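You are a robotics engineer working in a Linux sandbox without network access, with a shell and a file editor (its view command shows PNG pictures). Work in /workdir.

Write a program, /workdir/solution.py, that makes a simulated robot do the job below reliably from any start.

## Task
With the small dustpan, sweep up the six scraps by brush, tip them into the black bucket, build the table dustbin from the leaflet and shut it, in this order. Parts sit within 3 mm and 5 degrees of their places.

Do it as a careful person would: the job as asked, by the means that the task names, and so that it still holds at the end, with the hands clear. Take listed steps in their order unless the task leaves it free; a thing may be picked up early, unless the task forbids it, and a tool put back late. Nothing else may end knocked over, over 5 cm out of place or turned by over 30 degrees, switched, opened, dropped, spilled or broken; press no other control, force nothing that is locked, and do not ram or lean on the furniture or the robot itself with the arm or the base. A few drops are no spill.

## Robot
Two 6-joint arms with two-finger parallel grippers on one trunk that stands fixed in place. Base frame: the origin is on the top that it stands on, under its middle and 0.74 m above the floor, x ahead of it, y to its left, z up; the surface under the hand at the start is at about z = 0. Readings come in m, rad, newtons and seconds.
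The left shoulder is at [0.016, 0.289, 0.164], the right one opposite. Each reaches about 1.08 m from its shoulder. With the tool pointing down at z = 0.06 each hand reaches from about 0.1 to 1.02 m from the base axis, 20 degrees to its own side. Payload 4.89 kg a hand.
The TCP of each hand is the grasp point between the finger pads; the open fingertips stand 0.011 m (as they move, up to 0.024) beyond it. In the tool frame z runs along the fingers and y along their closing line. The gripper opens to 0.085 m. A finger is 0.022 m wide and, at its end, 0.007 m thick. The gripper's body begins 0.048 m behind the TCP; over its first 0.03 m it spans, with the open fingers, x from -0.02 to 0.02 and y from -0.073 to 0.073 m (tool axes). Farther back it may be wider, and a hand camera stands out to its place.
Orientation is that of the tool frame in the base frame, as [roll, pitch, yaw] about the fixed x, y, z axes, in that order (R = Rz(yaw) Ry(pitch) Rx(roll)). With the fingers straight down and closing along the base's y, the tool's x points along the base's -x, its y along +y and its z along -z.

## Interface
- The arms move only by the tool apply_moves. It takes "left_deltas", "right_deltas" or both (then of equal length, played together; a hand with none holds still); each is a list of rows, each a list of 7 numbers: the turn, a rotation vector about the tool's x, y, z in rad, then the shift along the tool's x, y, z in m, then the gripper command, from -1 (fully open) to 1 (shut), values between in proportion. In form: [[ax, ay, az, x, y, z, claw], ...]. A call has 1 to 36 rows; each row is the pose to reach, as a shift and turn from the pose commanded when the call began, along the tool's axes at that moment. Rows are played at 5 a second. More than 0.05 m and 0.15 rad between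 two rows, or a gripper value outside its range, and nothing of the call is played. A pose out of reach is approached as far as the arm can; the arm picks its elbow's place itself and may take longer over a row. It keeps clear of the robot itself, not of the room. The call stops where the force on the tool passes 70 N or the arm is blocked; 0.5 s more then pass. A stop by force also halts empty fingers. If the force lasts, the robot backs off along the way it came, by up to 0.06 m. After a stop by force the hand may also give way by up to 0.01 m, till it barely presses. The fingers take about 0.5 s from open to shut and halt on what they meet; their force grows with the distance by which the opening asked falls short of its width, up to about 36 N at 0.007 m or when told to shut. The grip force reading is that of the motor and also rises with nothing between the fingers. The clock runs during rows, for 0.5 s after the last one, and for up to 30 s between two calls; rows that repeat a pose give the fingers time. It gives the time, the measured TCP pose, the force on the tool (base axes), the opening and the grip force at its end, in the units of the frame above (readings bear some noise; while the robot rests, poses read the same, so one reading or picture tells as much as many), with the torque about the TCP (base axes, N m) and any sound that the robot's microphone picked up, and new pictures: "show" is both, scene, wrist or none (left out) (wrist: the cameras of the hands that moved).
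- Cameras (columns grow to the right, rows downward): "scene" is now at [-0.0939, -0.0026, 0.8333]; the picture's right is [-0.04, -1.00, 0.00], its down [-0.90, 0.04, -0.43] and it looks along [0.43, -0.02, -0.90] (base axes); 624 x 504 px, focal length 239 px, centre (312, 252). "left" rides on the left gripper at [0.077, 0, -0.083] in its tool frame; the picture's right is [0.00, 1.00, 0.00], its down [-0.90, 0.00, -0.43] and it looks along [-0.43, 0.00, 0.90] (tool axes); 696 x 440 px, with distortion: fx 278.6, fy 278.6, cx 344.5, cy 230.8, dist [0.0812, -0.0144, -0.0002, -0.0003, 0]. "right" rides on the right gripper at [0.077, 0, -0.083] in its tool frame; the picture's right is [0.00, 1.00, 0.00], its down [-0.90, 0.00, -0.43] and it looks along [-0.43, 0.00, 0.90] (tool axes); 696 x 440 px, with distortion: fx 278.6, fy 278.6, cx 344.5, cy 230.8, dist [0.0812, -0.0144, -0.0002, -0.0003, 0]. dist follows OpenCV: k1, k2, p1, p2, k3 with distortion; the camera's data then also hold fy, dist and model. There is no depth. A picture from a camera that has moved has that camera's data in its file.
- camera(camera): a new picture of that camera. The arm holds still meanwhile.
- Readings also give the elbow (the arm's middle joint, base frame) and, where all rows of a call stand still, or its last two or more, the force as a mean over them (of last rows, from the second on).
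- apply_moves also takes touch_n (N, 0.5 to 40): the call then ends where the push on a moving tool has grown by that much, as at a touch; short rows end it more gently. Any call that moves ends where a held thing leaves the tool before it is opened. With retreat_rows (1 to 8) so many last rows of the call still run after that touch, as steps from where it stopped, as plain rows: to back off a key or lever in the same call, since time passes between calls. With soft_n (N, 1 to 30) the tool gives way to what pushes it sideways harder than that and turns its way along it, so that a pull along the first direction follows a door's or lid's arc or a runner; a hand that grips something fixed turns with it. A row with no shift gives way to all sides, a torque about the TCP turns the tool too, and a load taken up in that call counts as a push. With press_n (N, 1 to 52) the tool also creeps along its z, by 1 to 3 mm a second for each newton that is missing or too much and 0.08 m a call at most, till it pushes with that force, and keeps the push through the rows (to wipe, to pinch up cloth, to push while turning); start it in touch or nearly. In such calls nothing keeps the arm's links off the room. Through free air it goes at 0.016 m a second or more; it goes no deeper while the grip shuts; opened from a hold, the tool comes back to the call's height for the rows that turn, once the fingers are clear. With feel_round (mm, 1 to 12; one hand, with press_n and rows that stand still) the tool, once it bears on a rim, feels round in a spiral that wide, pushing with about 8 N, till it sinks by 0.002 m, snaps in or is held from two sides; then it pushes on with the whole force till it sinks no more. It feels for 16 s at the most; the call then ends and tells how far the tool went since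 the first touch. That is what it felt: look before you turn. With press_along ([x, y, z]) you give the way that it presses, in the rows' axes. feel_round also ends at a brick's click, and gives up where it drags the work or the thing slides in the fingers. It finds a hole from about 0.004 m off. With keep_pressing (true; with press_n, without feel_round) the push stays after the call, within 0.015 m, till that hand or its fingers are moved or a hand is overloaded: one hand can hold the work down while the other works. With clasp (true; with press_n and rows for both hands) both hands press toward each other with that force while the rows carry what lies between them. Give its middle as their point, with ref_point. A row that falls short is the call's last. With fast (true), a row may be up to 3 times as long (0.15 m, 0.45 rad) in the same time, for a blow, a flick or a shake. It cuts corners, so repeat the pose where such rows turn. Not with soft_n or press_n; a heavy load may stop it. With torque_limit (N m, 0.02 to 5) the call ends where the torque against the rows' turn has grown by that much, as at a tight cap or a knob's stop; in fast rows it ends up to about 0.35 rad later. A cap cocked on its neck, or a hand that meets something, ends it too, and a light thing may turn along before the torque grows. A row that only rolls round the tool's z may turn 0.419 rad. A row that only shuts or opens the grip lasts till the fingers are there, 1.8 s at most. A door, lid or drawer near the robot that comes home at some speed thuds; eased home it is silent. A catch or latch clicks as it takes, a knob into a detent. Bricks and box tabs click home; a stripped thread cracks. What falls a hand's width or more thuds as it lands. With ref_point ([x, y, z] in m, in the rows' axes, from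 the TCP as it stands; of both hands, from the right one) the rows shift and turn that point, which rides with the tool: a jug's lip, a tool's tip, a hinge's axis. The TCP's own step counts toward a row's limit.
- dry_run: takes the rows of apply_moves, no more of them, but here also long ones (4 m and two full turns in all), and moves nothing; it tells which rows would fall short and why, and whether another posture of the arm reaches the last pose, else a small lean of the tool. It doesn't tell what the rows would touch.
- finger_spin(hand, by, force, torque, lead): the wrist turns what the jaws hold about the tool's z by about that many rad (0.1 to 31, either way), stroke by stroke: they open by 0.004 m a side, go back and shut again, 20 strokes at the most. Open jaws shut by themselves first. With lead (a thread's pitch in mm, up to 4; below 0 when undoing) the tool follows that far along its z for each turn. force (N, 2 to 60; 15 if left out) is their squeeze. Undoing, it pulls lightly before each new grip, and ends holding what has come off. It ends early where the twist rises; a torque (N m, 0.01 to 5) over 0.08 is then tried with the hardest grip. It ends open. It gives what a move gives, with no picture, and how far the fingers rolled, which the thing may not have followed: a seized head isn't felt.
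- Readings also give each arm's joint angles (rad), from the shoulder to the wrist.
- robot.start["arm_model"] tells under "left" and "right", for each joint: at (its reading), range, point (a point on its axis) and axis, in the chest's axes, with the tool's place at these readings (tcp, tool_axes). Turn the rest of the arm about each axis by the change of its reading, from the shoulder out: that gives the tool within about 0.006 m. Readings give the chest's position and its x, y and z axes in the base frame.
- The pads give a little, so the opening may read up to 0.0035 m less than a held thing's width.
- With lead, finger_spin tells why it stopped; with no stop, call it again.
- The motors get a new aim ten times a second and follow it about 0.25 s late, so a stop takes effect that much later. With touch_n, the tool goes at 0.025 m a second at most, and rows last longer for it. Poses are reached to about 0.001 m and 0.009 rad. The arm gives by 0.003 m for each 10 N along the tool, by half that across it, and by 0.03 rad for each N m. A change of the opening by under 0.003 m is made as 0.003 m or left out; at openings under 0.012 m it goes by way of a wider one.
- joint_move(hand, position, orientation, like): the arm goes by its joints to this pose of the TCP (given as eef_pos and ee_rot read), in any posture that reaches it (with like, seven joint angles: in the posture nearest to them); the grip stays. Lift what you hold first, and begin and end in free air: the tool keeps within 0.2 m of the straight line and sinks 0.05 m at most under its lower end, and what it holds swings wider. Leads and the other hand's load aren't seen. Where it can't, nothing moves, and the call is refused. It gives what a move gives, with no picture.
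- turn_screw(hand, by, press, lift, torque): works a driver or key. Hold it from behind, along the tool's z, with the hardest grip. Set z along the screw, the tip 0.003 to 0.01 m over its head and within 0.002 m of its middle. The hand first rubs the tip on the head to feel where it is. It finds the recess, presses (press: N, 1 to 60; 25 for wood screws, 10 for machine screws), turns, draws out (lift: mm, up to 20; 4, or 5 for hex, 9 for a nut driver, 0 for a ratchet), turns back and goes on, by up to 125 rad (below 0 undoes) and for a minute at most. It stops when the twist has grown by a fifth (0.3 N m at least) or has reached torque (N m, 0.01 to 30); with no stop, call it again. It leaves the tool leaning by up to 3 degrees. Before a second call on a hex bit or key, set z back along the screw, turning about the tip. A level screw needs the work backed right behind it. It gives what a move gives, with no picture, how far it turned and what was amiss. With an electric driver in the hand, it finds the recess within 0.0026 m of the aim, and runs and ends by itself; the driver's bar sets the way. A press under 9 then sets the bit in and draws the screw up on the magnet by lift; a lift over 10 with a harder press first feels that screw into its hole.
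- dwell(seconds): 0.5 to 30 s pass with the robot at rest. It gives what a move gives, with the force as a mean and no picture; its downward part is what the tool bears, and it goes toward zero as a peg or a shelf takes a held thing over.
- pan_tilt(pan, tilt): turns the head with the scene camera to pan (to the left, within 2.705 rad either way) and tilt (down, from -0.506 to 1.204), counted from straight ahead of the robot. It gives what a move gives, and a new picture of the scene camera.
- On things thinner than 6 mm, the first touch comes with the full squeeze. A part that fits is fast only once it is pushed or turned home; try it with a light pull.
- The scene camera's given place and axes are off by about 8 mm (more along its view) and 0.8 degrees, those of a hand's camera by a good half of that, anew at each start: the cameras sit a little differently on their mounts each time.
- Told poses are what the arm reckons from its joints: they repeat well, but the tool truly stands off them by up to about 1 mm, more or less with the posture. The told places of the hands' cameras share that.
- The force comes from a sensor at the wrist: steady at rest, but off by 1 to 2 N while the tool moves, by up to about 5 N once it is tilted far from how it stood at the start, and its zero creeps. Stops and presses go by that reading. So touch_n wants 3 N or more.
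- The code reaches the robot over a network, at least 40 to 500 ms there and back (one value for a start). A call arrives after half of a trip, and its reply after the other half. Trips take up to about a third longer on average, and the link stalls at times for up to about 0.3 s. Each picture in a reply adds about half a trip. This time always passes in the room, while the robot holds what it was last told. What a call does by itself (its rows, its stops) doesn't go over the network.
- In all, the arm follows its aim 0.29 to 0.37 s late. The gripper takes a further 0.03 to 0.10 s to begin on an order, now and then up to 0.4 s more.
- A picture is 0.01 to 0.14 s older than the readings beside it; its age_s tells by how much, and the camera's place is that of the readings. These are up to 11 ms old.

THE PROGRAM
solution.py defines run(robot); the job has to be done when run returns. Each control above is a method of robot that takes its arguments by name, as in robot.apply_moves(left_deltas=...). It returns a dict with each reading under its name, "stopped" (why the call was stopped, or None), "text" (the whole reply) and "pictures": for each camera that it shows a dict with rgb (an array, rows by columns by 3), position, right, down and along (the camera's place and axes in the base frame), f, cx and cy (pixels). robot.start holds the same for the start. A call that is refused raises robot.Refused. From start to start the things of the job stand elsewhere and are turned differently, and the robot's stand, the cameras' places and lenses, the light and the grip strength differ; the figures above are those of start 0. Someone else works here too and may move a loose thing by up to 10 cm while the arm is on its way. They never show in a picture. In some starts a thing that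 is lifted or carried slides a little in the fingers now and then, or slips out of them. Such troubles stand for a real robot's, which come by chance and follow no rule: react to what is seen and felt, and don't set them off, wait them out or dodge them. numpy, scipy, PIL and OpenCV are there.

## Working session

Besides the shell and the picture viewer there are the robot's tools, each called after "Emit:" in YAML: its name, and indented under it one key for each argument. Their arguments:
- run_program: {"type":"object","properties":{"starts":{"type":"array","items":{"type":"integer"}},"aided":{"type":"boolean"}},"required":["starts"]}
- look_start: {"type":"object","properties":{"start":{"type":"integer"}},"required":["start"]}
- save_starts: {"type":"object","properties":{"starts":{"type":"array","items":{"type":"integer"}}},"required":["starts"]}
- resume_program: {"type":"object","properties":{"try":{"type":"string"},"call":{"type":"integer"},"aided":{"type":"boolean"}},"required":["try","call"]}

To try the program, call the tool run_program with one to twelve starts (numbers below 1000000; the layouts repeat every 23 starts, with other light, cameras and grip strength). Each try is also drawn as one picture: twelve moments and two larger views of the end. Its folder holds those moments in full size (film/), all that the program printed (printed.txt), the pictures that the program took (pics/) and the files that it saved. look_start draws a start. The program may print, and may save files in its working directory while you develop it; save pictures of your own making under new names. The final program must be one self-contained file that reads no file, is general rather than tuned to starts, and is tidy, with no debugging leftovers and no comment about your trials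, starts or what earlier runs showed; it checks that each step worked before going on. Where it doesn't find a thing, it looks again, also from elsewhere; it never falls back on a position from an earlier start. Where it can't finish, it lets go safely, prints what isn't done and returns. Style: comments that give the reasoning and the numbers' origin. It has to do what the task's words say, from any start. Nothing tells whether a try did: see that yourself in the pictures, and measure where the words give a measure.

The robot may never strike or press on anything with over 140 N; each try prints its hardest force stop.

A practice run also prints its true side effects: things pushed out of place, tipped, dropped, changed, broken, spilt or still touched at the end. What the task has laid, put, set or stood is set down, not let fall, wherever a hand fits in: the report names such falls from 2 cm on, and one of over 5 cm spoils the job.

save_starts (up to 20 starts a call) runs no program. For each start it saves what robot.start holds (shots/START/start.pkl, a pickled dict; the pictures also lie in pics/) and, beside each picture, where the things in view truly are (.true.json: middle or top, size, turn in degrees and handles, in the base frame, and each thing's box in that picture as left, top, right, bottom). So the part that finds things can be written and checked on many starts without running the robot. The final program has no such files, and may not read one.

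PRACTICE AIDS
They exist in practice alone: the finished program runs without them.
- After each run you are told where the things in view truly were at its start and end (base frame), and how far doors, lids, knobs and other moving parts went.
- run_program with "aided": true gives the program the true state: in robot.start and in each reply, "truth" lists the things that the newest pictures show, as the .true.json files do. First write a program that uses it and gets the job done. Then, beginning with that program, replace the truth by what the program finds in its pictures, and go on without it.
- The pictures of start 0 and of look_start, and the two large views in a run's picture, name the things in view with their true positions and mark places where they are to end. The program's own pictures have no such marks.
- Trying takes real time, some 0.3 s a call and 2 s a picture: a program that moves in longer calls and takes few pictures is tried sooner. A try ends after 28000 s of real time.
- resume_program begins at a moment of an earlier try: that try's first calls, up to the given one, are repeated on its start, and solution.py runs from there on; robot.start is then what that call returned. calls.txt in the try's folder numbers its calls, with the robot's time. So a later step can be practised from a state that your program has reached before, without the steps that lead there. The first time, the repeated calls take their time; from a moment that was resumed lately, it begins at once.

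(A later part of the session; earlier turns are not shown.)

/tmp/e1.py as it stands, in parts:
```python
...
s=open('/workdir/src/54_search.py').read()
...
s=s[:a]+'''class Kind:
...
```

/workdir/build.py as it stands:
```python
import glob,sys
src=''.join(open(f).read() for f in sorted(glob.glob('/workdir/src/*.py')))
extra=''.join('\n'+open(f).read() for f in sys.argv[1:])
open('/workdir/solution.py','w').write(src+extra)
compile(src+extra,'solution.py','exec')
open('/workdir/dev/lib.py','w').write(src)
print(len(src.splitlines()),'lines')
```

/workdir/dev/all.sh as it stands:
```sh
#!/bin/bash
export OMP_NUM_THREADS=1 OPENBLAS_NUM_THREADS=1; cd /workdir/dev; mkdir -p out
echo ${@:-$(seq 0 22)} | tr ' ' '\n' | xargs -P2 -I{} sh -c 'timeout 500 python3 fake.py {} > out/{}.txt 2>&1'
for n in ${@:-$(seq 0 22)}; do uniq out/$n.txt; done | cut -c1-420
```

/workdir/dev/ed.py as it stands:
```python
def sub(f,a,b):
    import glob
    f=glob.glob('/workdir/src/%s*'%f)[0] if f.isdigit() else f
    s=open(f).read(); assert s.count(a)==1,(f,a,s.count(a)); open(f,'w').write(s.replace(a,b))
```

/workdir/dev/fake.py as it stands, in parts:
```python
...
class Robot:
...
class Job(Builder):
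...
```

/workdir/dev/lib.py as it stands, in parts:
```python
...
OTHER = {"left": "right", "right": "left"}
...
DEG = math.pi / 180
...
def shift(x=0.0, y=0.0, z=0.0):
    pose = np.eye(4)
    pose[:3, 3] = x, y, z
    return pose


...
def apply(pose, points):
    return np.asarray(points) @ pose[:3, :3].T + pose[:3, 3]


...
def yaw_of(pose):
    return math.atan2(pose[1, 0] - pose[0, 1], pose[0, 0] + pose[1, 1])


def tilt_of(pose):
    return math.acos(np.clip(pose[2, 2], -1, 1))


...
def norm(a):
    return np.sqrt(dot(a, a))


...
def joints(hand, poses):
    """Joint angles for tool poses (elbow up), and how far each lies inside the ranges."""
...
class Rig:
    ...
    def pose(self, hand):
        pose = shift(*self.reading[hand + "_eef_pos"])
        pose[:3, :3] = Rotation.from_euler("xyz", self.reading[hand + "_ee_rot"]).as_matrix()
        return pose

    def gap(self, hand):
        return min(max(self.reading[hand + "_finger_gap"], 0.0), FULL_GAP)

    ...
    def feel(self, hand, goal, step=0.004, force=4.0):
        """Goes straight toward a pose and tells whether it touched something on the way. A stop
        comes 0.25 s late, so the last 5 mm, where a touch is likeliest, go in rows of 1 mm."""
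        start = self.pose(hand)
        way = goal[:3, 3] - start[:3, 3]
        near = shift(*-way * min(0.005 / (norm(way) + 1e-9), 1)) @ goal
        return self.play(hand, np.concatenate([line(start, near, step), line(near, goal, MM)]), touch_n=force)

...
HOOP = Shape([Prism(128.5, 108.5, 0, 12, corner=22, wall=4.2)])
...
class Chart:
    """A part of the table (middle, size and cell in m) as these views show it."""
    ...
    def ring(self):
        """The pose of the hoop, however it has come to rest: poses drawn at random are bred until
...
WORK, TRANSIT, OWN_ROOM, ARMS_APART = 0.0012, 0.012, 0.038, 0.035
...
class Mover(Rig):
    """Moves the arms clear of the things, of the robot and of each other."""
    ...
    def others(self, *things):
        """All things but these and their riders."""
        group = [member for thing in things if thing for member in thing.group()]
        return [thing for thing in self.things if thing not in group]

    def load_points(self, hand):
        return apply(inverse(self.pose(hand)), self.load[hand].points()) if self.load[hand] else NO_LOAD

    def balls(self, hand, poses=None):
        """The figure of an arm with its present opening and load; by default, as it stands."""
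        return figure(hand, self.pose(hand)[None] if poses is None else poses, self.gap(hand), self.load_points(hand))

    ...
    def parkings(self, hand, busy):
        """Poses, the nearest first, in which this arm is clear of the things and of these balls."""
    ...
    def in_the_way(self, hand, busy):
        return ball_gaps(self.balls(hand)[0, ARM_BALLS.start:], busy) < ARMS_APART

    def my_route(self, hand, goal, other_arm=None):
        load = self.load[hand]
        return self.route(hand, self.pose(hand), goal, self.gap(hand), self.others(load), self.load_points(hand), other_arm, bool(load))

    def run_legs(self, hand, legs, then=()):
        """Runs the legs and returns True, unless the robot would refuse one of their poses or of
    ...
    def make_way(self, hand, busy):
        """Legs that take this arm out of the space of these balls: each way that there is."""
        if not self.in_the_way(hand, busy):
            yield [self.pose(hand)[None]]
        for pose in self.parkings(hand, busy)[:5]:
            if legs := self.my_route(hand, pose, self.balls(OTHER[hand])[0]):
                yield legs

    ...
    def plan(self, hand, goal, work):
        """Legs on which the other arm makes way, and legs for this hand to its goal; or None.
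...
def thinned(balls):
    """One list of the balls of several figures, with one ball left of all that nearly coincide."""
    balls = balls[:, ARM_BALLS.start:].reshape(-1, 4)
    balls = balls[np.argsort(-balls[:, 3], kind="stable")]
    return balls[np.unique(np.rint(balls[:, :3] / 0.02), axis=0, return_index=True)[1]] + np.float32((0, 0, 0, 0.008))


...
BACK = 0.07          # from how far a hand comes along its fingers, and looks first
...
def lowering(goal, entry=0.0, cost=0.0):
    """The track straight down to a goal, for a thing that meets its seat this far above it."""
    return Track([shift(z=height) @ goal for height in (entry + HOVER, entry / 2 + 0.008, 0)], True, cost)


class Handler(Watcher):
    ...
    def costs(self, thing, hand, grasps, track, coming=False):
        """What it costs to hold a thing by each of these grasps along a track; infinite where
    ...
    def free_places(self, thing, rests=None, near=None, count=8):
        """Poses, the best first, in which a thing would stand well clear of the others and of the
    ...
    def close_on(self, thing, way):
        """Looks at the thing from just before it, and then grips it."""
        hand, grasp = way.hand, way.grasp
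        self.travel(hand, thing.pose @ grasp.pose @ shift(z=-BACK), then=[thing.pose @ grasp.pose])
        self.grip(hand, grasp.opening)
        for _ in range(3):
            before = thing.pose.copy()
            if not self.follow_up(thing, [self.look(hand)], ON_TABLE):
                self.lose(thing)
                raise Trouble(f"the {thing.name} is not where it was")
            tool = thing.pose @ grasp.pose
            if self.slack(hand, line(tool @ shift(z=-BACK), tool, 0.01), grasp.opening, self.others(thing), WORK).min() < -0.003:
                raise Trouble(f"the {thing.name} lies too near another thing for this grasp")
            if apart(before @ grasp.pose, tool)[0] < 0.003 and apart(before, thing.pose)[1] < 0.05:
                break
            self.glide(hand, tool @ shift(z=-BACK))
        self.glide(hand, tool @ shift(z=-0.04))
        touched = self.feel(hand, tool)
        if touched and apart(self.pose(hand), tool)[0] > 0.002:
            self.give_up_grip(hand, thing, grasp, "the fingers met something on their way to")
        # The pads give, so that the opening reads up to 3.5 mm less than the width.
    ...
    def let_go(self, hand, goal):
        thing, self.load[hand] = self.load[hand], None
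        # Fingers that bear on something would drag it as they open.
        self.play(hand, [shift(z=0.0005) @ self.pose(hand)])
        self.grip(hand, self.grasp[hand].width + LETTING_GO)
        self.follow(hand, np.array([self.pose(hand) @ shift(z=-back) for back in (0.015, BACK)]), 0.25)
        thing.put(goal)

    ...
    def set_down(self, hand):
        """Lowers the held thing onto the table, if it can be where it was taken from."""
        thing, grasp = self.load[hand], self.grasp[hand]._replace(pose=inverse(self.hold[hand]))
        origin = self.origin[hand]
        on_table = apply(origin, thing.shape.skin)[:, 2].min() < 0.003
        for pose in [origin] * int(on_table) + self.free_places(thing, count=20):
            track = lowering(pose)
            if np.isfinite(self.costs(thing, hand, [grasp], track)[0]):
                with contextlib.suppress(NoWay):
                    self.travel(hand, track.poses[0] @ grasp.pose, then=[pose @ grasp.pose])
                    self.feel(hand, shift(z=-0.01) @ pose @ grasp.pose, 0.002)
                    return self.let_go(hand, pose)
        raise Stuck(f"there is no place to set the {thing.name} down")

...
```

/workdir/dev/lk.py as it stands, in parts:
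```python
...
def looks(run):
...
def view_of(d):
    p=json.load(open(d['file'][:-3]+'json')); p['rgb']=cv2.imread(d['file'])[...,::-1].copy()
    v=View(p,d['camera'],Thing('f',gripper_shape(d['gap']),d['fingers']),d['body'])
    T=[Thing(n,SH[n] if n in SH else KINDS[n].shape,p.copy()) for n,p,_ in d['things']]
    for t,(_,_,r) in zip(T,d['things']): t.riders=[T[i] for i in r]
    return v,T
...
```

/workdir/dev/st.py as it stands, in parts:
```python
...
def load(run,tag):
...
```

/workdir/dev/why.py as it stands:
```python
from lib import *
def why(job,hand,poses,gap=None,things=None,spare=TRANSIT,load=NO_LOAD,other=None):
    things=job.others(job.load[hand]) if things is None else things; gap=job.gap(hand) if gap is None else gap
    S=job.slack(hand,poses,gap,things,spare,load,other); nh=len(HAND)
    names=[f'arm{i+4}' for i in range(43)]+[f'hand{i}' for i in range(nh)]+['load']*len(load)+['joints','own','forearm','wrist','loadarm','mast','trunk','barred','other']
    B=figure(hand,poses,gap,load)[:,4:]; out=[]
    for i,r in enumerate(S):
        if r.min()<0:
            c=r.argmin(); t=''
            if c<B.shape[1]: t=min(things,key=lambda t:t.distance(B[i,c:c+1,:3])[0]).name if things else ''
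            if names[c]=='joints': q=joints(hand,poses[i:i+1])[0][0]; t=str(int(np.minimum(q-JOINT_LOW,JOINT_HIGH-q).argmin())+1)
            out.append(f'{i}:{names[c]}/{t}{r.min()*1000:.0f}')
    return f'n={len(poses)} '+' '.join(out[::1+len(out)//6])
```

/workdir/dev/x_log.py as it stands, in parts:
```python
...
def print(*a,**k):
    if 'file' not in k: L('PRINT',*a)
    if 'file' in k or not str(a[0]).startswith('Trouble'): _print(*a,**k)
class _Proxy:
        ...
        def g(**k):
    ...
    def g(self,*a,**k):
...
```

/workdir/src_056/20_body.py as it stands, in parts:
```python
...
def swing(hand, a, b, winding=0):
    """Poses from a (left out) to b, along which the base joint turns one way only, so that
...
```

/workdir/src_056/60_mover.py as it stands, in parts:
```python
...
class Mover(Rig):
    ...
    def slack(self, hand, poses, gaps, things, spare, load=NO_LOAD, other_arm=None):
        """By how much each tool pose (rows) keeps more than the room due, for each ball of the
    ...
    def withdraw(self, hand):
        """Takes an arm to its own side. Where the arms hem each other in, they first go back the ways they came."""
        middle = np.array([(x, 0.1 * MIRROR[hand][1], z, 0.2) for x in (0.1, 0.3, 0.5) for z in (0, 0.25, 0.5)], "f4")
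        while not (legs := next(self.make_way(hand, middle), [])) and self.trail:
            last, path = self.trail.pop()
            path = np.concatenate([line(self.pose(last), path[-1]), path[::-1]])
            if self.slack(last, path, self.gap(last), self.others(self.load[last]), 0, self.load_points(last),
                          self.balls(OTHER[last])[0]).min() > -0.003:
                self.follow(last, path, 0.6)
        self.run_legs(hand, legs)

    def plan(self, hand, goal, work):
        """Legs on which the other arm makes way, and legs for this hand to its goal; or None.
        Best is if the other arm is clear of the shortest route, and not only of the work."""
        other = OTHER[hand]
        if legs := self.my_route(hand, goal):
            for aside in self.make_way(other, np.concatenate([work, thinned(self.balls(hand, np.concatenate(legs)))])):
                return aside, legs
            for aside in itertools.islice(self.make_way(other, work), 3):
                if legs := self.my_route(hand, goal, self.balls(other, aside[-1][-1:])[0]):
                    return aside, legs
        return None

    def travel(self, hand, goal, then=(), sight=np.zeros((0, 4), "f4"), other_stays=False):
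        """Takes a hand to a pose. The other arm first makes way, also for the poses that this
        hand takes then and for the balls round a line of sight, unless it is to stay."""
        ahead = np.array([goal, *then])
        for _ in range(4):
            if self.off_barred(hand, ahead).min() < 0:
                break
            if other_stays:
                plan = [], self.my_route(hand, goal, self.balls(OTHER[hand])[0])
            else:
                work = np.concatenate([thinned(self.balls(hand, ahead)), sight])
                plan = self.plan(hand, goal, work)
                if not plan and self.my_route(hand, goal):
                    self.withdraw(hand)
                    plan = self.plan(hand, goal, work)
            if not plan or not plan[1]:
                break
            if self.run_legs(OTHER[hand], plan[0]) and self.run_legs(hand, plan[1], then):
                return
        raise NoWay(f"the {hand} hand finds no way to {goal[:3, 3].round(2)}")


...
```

```bash
cd /workdir/dev; export OMP_NUM_THREADS=1; cat > /tmp/t.py <<'E'
import sys; sys.path.insert(0,'/workdir/dev')
from lk import *
for run in ('055_start2','055_start9','055_start0','055_start7'):
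    LK=looks(run); T=lambda k:[p for n,p,_ in LK[k]['things'] if n=='hoop'][0]
    ks=[k for k in LK if k>20 and LK[k]['load'] is None and T(k)[2,3]==0 and norm(T(k)[:2,3]-T(k-1)[:2,3])>0.02 and LK[k-1]['load'] is None]
    ks=list(range(ks[0]-3,ks[0])) if ks else list(range(1,13))
    vs=[view_of(LK[k])[0] for k in ks]; true=[x for k in ks for x in LK[k]['truth'] if 'hoop' in x['name']][-1]
    ch=Chart(vs,np.array(true['centre'][:2])+0.05,0.5,0.003); print(run,ks,true['yaw'],true['tilt'])
    for i in range(3):
        p=ch.ring(); print(np.round((apply(p,HOOP.middle)-true['centre'])*1000),round(yaw_of(p)/DEG),round(tilt_of(p)/DEG))
E
python3 /tmp/t.py; sed -n 57,92p fake.py | cut -c1-200
```

```text
055_start2 [1, 2, 3, 4, 5, 6, 7, 8, 9, 10, 11, 12] -110.0 0
[-2. -0.  2.] -110 2
[-2.  1.  1.] 72 1
[-2.  1.  2.] 71 1
055_start9 [1, 2, 3, 4, 5, 6, 7, 8, 9, 10, 11, 12] -81.0 0
[-1. -0.  1.] 98 0
[-1.  1.  0.] -78 0
[-1.  0.  0.] 100 0
055_start0 [1, 2, 3, 4, 5, 6, 7, 8, 9, 10, 11, 12] -84.0 0
[ 0. -2.  0.] 94 0
[-0. -0.  3.] 97 3
[-1.  0.  0.] 94 0
055_start7 [1, 2, 3, 4, 5, 6, 7, 8, 9, 10, 11, 12] 101.0 0
[ 0. -0.  1.] 101 1
[0. 1. 2.] 103 1
[ 1. -1.  2.] 101 3
    def send(s,steps,**o):
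        st=super().send(steps,**o); h,P=s.robot.path
        if len(steps)==1 and apart(P[0],P[-1])[0]>0.001:
            Q=lines(P,0.015); ts=[t for t in s.others(s.load[h]) if t.name!='scrap']; f=sys._getframe(1); fs=[]
            while f: fs.append(f.f_code.co_name); f=f.f_back
            if 'run_legs' in fs:
                S=s.slack(h,Q,s.gap(h),ts,0,s.load_points(h),s.balls(OTHER[h])[0])
                if S[:,:-9].min()<-0.006 or S[:,-9:].min()<-0.012: print('  HIT',h,fs[3:7],why(s,h,Q,s.gap(h),ts,0,s.load_points(h),s.balls(OTHER[h])[0])[:150])
        if s.load[h] and s.load[h].name=='brush' and len(s.true):
            B=P@s.hold[h]
            if B[:,2,3].max()<0.008 and apart(B[0],B[-1])[0]>0.02:
                B=lines(B,0.003); sg=np.sign((B[-1,:3,3]-B[0,:3,3])@B[len(B)//2,:3,1]); s.strokes+=1
                rows=np.array([(b[0,3],b[1,3],yaw_of(b)+(sg<0)*math.pi) for b in B])
                s.true=np.c_[brushed(s.true[None,:,:2],rows[None])[0],np.zeros(len(s.true))]
                L=apply(inverse(s.named('pan').pose),s.true); s.true=s.true[~((L[:,1]>0.01)&(np.abs(L[:,0])<0.055))]
        return st
import os
_steps=lib.steps_of
def steps_of(job):
    S=list(_steps(job).items()); part=os.environ.get('PART','')
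    return dict(S[:2] if part=='s' else S[:1]+[('x',lambda:setattr(job,'things',job.others(*job.scraps())))]+S[2:] if part=='b' else S)
lib.steps_of=steps_of
_p=print
lib.print=lambda t:_p(t.split(' Not done')[0])
lib.traced=lambda *a:([],[])
lib.mount_error=lambda v:np.eye(4); lib.Chart=lambda *a:None
lib.fit=lambda t,*a,**k:(1-abs(tilt_of(t.pose))*(t.name=='lid'),100)
if __name__=='__main__':
  for n in map(int,sys.argv[1:]):
    t0=time.time(); r=Robot(n); J=[]; lib.Builder=lambda robot:(J.append(Job(robot,n)),J[0])[1]
    print(f'--- {n}',flush=True)
    try: lib.run(r)
    except Exception: traceback.print_exc(limit=-3,file=sys.stdout)
    j=J[0]; pickle.dump([(t.name,t.pose) for t in j.things],open(f'/workdir/dev/out/e{n}.pkl','wb')); p=j.named('plinth').pose
    print(f'{time.time()-t0:.0f}s calls {r.calls} rows {r.rows} pics {j.pics} strokes {j.strokes} site {p[0,3]:.2f} {p[1,3]:.2f} {yaw_of(p)/DEG:.0f}',*j.picks,flush=True)
```

```bash
cd /workdir/dev; export OMP_NUM_THREADS=1; cat > /tmp/t.py <<'E'
import sys; sys.path.insert(0,'/workdir/dev')
import fake,lib,traceback
from lib import *
_t=lib.Mover.travel
def travel(s,h,g,**k):
    try: return _t(s,h,g,**k)
    except NoWay:
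        fs=[f.name for f in traceback.extract_stack()][-6:-1]
        if 'look_at' not in fs:
            print(fs,h,s.load[h] and s.load[h].name,np.round(s.pose(h)[:3,3],2),np.round(g[:3,3],2),'route',bool(s.my_route(h,g)),bool(s.my_route(h,g)),'barred',len(s.barred[h]),k.get('other_stays'))
            print(fake.why(s,h,g[None],s.gap(h),s.others(s.load[h]),TRANSIT,s.load_points(h),s.balls(OTHER[h])[0])[:300])
        raise
lib.Mover.travel=travel
n=int(sys.argv[1]); lib.Builder=lambda r:fake.Job(r,n); lib.run(fake.Robot(n))
E
python3 /tmp/t.py 13 > /tmp/13.txt 2>&1 & python3 /tmp/t.py 20; wait; cat /tmp/13.txt
```

```text
Stopped: <lambda>() takes 1 positional argument but 11 were given.
Stopped: <lambda>() takes 1 positional argument but 11 were given.
```

```bash
cd /workdir/dev; export OMP_NUM_THREADS=1; sed -i 's/^from lib import \*/from lib import *\nimport builtins; print=builtins.print/' /tmp/t.py; python3 /tmp/t.py 13 > /tmp/13.txt 2>&1 & python3 /tmp/t.py 20; wait; cat /tmp/13.txt
```

```text
['persist', '<lambda>', 'sweep', 'persist', 'tip'] right pan [ 0.33 -0.54  0.07] [ 0.25 -0.16  0.18] route False True barred 0 None
n=1 0:other/-53
Trouble: the right hand finds no way to [ 0.25 -0.16  0.18].
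['persist', '<lambda>', 'sweep', 'persist', 'tip'] right pan [ 0.33 -0.54  0.07] [ 0.43 -0.38  0.18] route True True barred 0 None
n=1 
Trouble: the right hand finds no way to [ 0.43 -0.38  0.18].
['persist', '<lambda>', 'sweep', 'persist', 'tip'] right pan [ 0.33 -0.54  0.07] [ 0.25 -0.16  0.18] route False True barred 0 None
n=1 0:other/-53
Trouble: the right hand finds no way to [ 0.25 -0.16  0.18].
Trouble: the right hand finds no way to [ 0.25 -0.16  0.18].
['fit_clip', 'seat', 'persist', 'once', 'put'] right hook [ 0.52 -0.49  0.06] [ 0.24 -0.01  0.22] route True False barred 0 None
Stopped: list index out of range.
['fit_clip', 'seat', 'persist', 'once', 'put'] right hook [ 0.29 -0.17  0.06] [0.22 0.19 0.22] route True False barred 0 None
Stopped: list index out of range.
```

```bash
cd /workdir && cat > /tmp/e4.py <<'E'
import sys; sys.path.insert(0,'/workdir/dev')
from ed import sub
sub('60','''        for via in vias[np.argsort(norm(vias[:, :3, 3] - start[:3, 3]) + norm(vias[:, :3, 3] - goal[:3, 3]))][:25]:
''','''        vias = vias[np.argsort(norm(vias[:, :3, 3] - start[:3, 3]) + norm(vias[:, :3, 3] - goal[:3, 3]))]
        # The shortest ways are much alike, so ever fewer are tried as they get longer.
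        for via in vias[np.unique((np.linspace(0, 1, 40, endpoint=False) ** 2 * len(vias)).astype(int))] if len(vias) else ():
''')
sub('60','''            if not plan or not plan[1]:
                break
            if self.run_legs(OTHER[hand], plan[0]) and''','''            if not plan or not plan[1]:
                if not self.load[hand] or attempt >= 2:      # detours are drawn at random, and worth more tries with a load
                    break
            elif self.run_legs(OTHER[hand], plan[0]) and''')
sub('60','''        for _ in range(4):
            if self.off_barred''','''        for attempt in range(4):
            if self.off_barred''')
E
python3 /tmp/e4.py; python3 build.py dev/x_log.py; cd dev; ./all.sh 13 20; cd ..; echo '{"cap":6000,"inject":{"hoop":0.7,"bucket":0.5,"collar":0.4,"shell":0.4,"roll":0.15,"pod":0.3,"plinth":0.1,"hook":0.15,"comb":0.2,"label":0.15}}' > dev/cfg.json
```

```text
2779 lines
--- 13
--- 20
Trouble: the right hand finds no way to [0.25 0.4  0.18].
133s calls 504 rows 4796 pics 167 strokes 4 site 0.24 -0.10 -90 hook:r15/15 pan:r0/0 brush:r0/0 pan:r15/87 bucket:l3/3 pan:r30/42 pan:r0/0 plinth:r0/0 roll:r0/0 roll:r0/0 pod:r2/0 shell:l0/0 bucket:r3/3 hoop:r0/0 collar:l0/0 hook:r15/15 comb:r0/0 label:r30/60 label:r0/0
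```

```bash
cd /workdir/dev; export OMP_NUM_THREADS=1; cat out/13.txt; cat > /tmp/t2.py <<'E'
import sys,faulthandler,time; sys.path.insert(0,'/workdir/dev')
import fake,lib
faulthandler.dump_traceback_later(150,exit=True)
n=int(sys.argv[1]); lib.Builder=lambda r:fake.Job(r,n); lib.run(fake.Robot(n))
E
python3 -u /tmp/t2.py 13 2>&1 | cut -c1-150 | head -30
```

```text
--- 13
Trouble: the right hand finds no way to [ 0.19 -0.11  0.15].
Timeout (0:02:30)!
Thread 0x00007fd5a2ad2780 (most recent call first):
  File "/workdir/dev/lib.py", line 611 in distance_to
  File "/workdir/dev/lib.py", line 1279 in room
  File "/workdir/dev/lib.py", line 1287 in slack
  File "/workdir/dev/lib.py", line 1301 in check
  File "/workdir/dev/lib.py", line 1312 in free
  File "/workdir/dev/lib.py", line 1317 in swung
  File "/workdir/dev/lib.py", line 1347 in detour
  File "/workdir/dev/lib.py", line 1331 in route
  File "/workdir/dev/lib.py", line 1375 in my_route
  File "/workdir/dev/lib.py", line 1433 in travel
  File "/workdir/dev/lib.py", line 2147 in set_down
  File "/workdir/dev/lib.py", line 2130 in empty_hands
  File "/workdir/dev/lib.py", line 2120 in persist
  File "/workdir/dev/lib.py", line 2104 in bring
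  File "/workdir/dev/lib.py", line 2358 in ready_bucket
  File "/workdir/dev/lib.py", line 2419 in tip
  File "/workdir/dev/lib.py", line 2117 in persist
  File "/workdir/dev/lib.py", line 2487 in sweep
  File "/workdir/dev/lib.py", line 2775 in <lambda>
  File "/workdir/dev/lib.py", line 2117 in persist
  File "/workdir/dev/lib.py", line 2775 in run
  File "/tmp/t2.py", line 4 in <module>
```

```bash
cd /workdir/dev; export OMP_NUM_THREADS=1; cat > /tmp/t.py <<'E'
import sys,os; sys.path.insert(0,'/workdir/dev')
import fake,lib,traceback,pickle,time
from lib import *
import builtins; print=builtins.print
from why import why
_t=lib.Mover.travel
def travel(s,h,g,**k):
    p0=s.pose(h); t0=time.time()
    try: return _t(s,h,g,**k)
    except NoWay:
        fs=[f.name for f in traceback.extract_stack()][-6:-1]
        if 'look_at' not in fs:
            o=OTHER[h]; print(f'{time.time()-t0:.0f}s',fs,h,s.load[h] and s.load[h].name,np.round(p0[:3,3],2),np.round(s.pose(h)[:3,3],2),np.round(g[:3,3],2),'route',[bool(s.my_route(h,g)) for _ in range(4)],'other',np.round(s.pose(o)[:3,3],2),np.round(joints(h,np.array([s.pose(h),g]))[0],2),joints(h,np.array([s.pose(h),g]))[1])
            for p in (s.pose(h),g): print(why(s,h,p[None],s.gap(h),s.others(s.load[h]),TRANSIT,s.load_points(h),s.balls(o)[0])[:300])
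            work=thinned(s.balls(h,np.array([g,*k.get('then',[])]))); print('inway',s.in_the_way(o,work),'park',len(s.parkings(o,work)),'legs',len(list(s.make_way(o,work))))
            os._exit(0)
        raise
lib.Mover.travel=travel
n=int(sys.argv[1]); lib.Builder=lambda r:fake.Job(r,n); lib.run(fake.Robot(n))
E
python3 -u /tmp/t.py 13 > /tmp/13.txt 2>&1 & python3 -u /tmp/t.py 20; wait; cat /tmp/13.txt
```

```text
18s ['persist', '<lambda>', 'sweep', 'persist', 'tip'] right pan [ 0.33 -0.55  0.07] [ 0.33 -0.55  0.07] [0.25 0.4  0.18] route [False, True, True, True] other [0.46 0.36 0.27] [[-0.75 -0.29  2.68  2.57  1.76  0.81]
 [ 1.17  0.81  0.87  1.81  1.54 -0.28]] [0.06904712 0.42379569]
n=1 0:load/brush-3
n=1 0:other/-4
inway True park 5 legs 5
39s ['ready_bucket', 'bring', 'persist', 'once', 'put'] right bucket [0.21 0.5  0.15] [0.45 0.4  0.23] [ 0.19 -0.11  0.15] route [False, False, False, False] other [0.21 0.16 0.5 ] [[ 0.95  0.96  0.52  1.71  1.46 -0.43]
 [ 0.53 -0.47  2.48  2.04  1.31 -1.65]] [0.07480641 0.27264869]
n=1 0:load/lid-17
n=1 
inway False park 17 legs 6
```

```bash
cd /workdir && cat > /tmp/e5.py <<'E'
import sys; sys.path.insert(0,'/workdir/dev')
from ed import sub
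sub('60','''            if self.slack(last, path, self.gap(last), self.others(self.load[last]), 0, self.load_points(last),
                          self.balls(OTHER[last])[0]).min() > -0.003:
''','''            if all(self.slack(last, poses, self.gap(last), self.others(self.load[last]), spare, self.load_points(last),
                              self.balls(OTHER[last])[0]).min() > -0.003 for poses, spare in ((path, 0), (path[-1:], TRANSIT))):
''')
sub('60','''    def plan(self, hand, goal, work):
        """Legs on which the other arm makes way, and legs for this hand to its goal; or None.
        Best is if the other arm is clear of the shortest route, and not only of the work."""
        other = OTHER[hand]
        if legs := self.my_route(hand, goal):
            for aside in self.make_way(other, np.concatenate([work, thinned(self.balls(hand, np.concatenate(legs)))])):
                return aside, legs
''','''    def plan(self, hand, goal, work, later):
        """Legs on which the other arm makes way, and legs for this hand to its goal; or None. Best is if the
        other arm is clear of the shortest route and of this hand's later poses, and not only of the work."""
        other = OTHER[hand]
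        if legs := self.my_route(hand, goal):
            for path in [[*legs, later]] * bool(len(later)) + [legs]:
                for aside in self.make_way(other, np.concatenate([work, thinned(self.balls(hand, np.concatenate(path)))])):
                    return aside, legs
''')
sub('60','''then=(), sight=np.zeros((0, 4), "f4"), other_stays=False):''','''then=(), later=(), sight=np.zeros((0, 4), "f4"), other_stays=False):''')
s=open('/workdir/src/60_mover.py').read().replace('self.plan(hand, goal, work)','self.plan(hand, goal, work, later)'); open('/workdir/src/60_mover.py','w').write(s)
sub('64','''        self.travel(hand, thing.pose @ grasp.pose @ shift(z=-BACK), then=[thing.pose @ grasp.pose])
''','''        tool = thing.pose @ grasp.pose
        self.travel(hand, tool @ shift(z=-BACK), then=[tool], later=swing(hand, tool, way.track.poses[0] @ grasp.pose))
''')
sub('64','''        for pose in [origin] * int(on_table) + self.free_places(thing, count=20):
            track = lowering(pose)
            if np.isfinite(self.costs(thing, hand, [grasp], track)[0]):
                with contextlib.suppress(NoWay):
                    self.travel(hand, track.poses[0] @ grasp.pose, then=[pose @ grasp.pose])
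                    self.feel(hand, shift(z=-0.01) @ pose @ grasp.pose, 0.002)
                    return self.let_go(hand, pose)
''','''        tracks = map(lowering, [origin] * int(on_table) + self.free_places(thing, count=20))
        for (above, _, pose), *_ in itertools.islice(
                (track for track in tracks if np.isfinite(self.costs(thing, hand, [grasp], track)[0])), 12):
            with contextlib.suppress(NoWay):
                self.travel(hand, above @ grasp.pose, then=[pose @ grasp.pose])
                self.feel(hand, shift(z=-0.01) @ pose @ grasp.pose, 0.002)
                return self.let_go(hand, pose)
''')
E
python3 /tmp/e5.py; sed -n '/^def swing/,/^$/p' src/20_body.py; python3 build.py dev/x_log.py; cd dev; ./all.sh 13 20
```

```text
def swing(hand, a, b, winding=0):
    """Poses from a (left out) to b, along which the base joint turns one way only, so that
    the low shoulder sweeps no farther than it does at the ends. The tool turns about the
    vertical (winding adds full turns to that), which keeps a level load level."""
    ends = np.stack([a, b])
    q1 = joints(hand, ends)[0][:, 0]
    wrist = (ends[:, :3, 3] - HAND_LENGTH * ends[:, :3, 2]) * MIRROR[hand] - SHOULDER
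    out = np.sqrt(np.maximum(dot(wrist[:, :2], wrist[:, :2]) - SIDE_STEP ** 2, 0))
    yaw = yaw_of(b @ inverse(a)) + 2 * math.pi * winding
    lean = rotvec(inverse(a) @ turn(z=-yaw) @ b)
    way = math.hypot(np.ptp(q1) * (out.max() + 0.1), norm(wrist[1] - wrist[0])) + HAND_LENGTH * norm(lean)
    count = max(2, math.ceil(max(way / 0.02, math.hypot(yaw, norm(lean)) / 0.05)))
    part = np.arange(1, count + 1) / count
    q, r, high = (v[0] + part * (v[1] - v[0]) for v in (q1, out, wrist[:, 2]))
    centre = np.stack([r * np.cos(q) - SIDE_STEP * np.sin(q), r * np.sin(q) + SIDE_STEP * np.cos(q), high], 1)
    poses = np.tile(np.eye(4), (count, 1, 1))
    poses[:, :3, :3] = (Rotation.from_rotvec(part[:, None] * yaw * UP).as_matrix() @ a[:3, :3]
                        @ Rotation.from_rotvec(part[:, None] * lean).as_matrix())
    poses[:, :3, 3] = (centre + SHOULDER) * MIRROR[hand] + HAND_LENGTH * poses[:, :3, 2]
    poses[-1] = b
    return poses

2781 lines
--- 13
173s calls 534 rows 5477 pics 175 strokes 7 site 0.22 0.10 -90 roll:r0/0 hook:r0/0 pan:l0/0 brush:r1/0 bucket:r15/15 pan:l30/42 plinth:l0/0 roll:r0/0 roll:l0/0 pod:l0/0 shell:l0/0 bucket:l3/3 hoop:l0/0 collar:l0/0 hook:r0/0 comb:r15/15 label:r0/0 label:r45/45 label:r0/0
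--- 20
Trouble: the right hand finds no way to [0.25 0.4  0.18].
137s calls 505 rows 4824 pics 167 strokes 4 site 0.24 -0.10 -90 hook:r15/15 pan:r0/0 brush:r0/0 pan:r15/87 bucket:l3/3 pan:r30/42 pan:r0/0 plinth:r0/0 roll:r0/0 roll:r0/0 pod:r2/0 shell:l0/0 bucket:r3/3 hoop:r0/0 collar:l0/0 hook:r15/15 comb:r0/0 label:r30/60 label:r0/0
```

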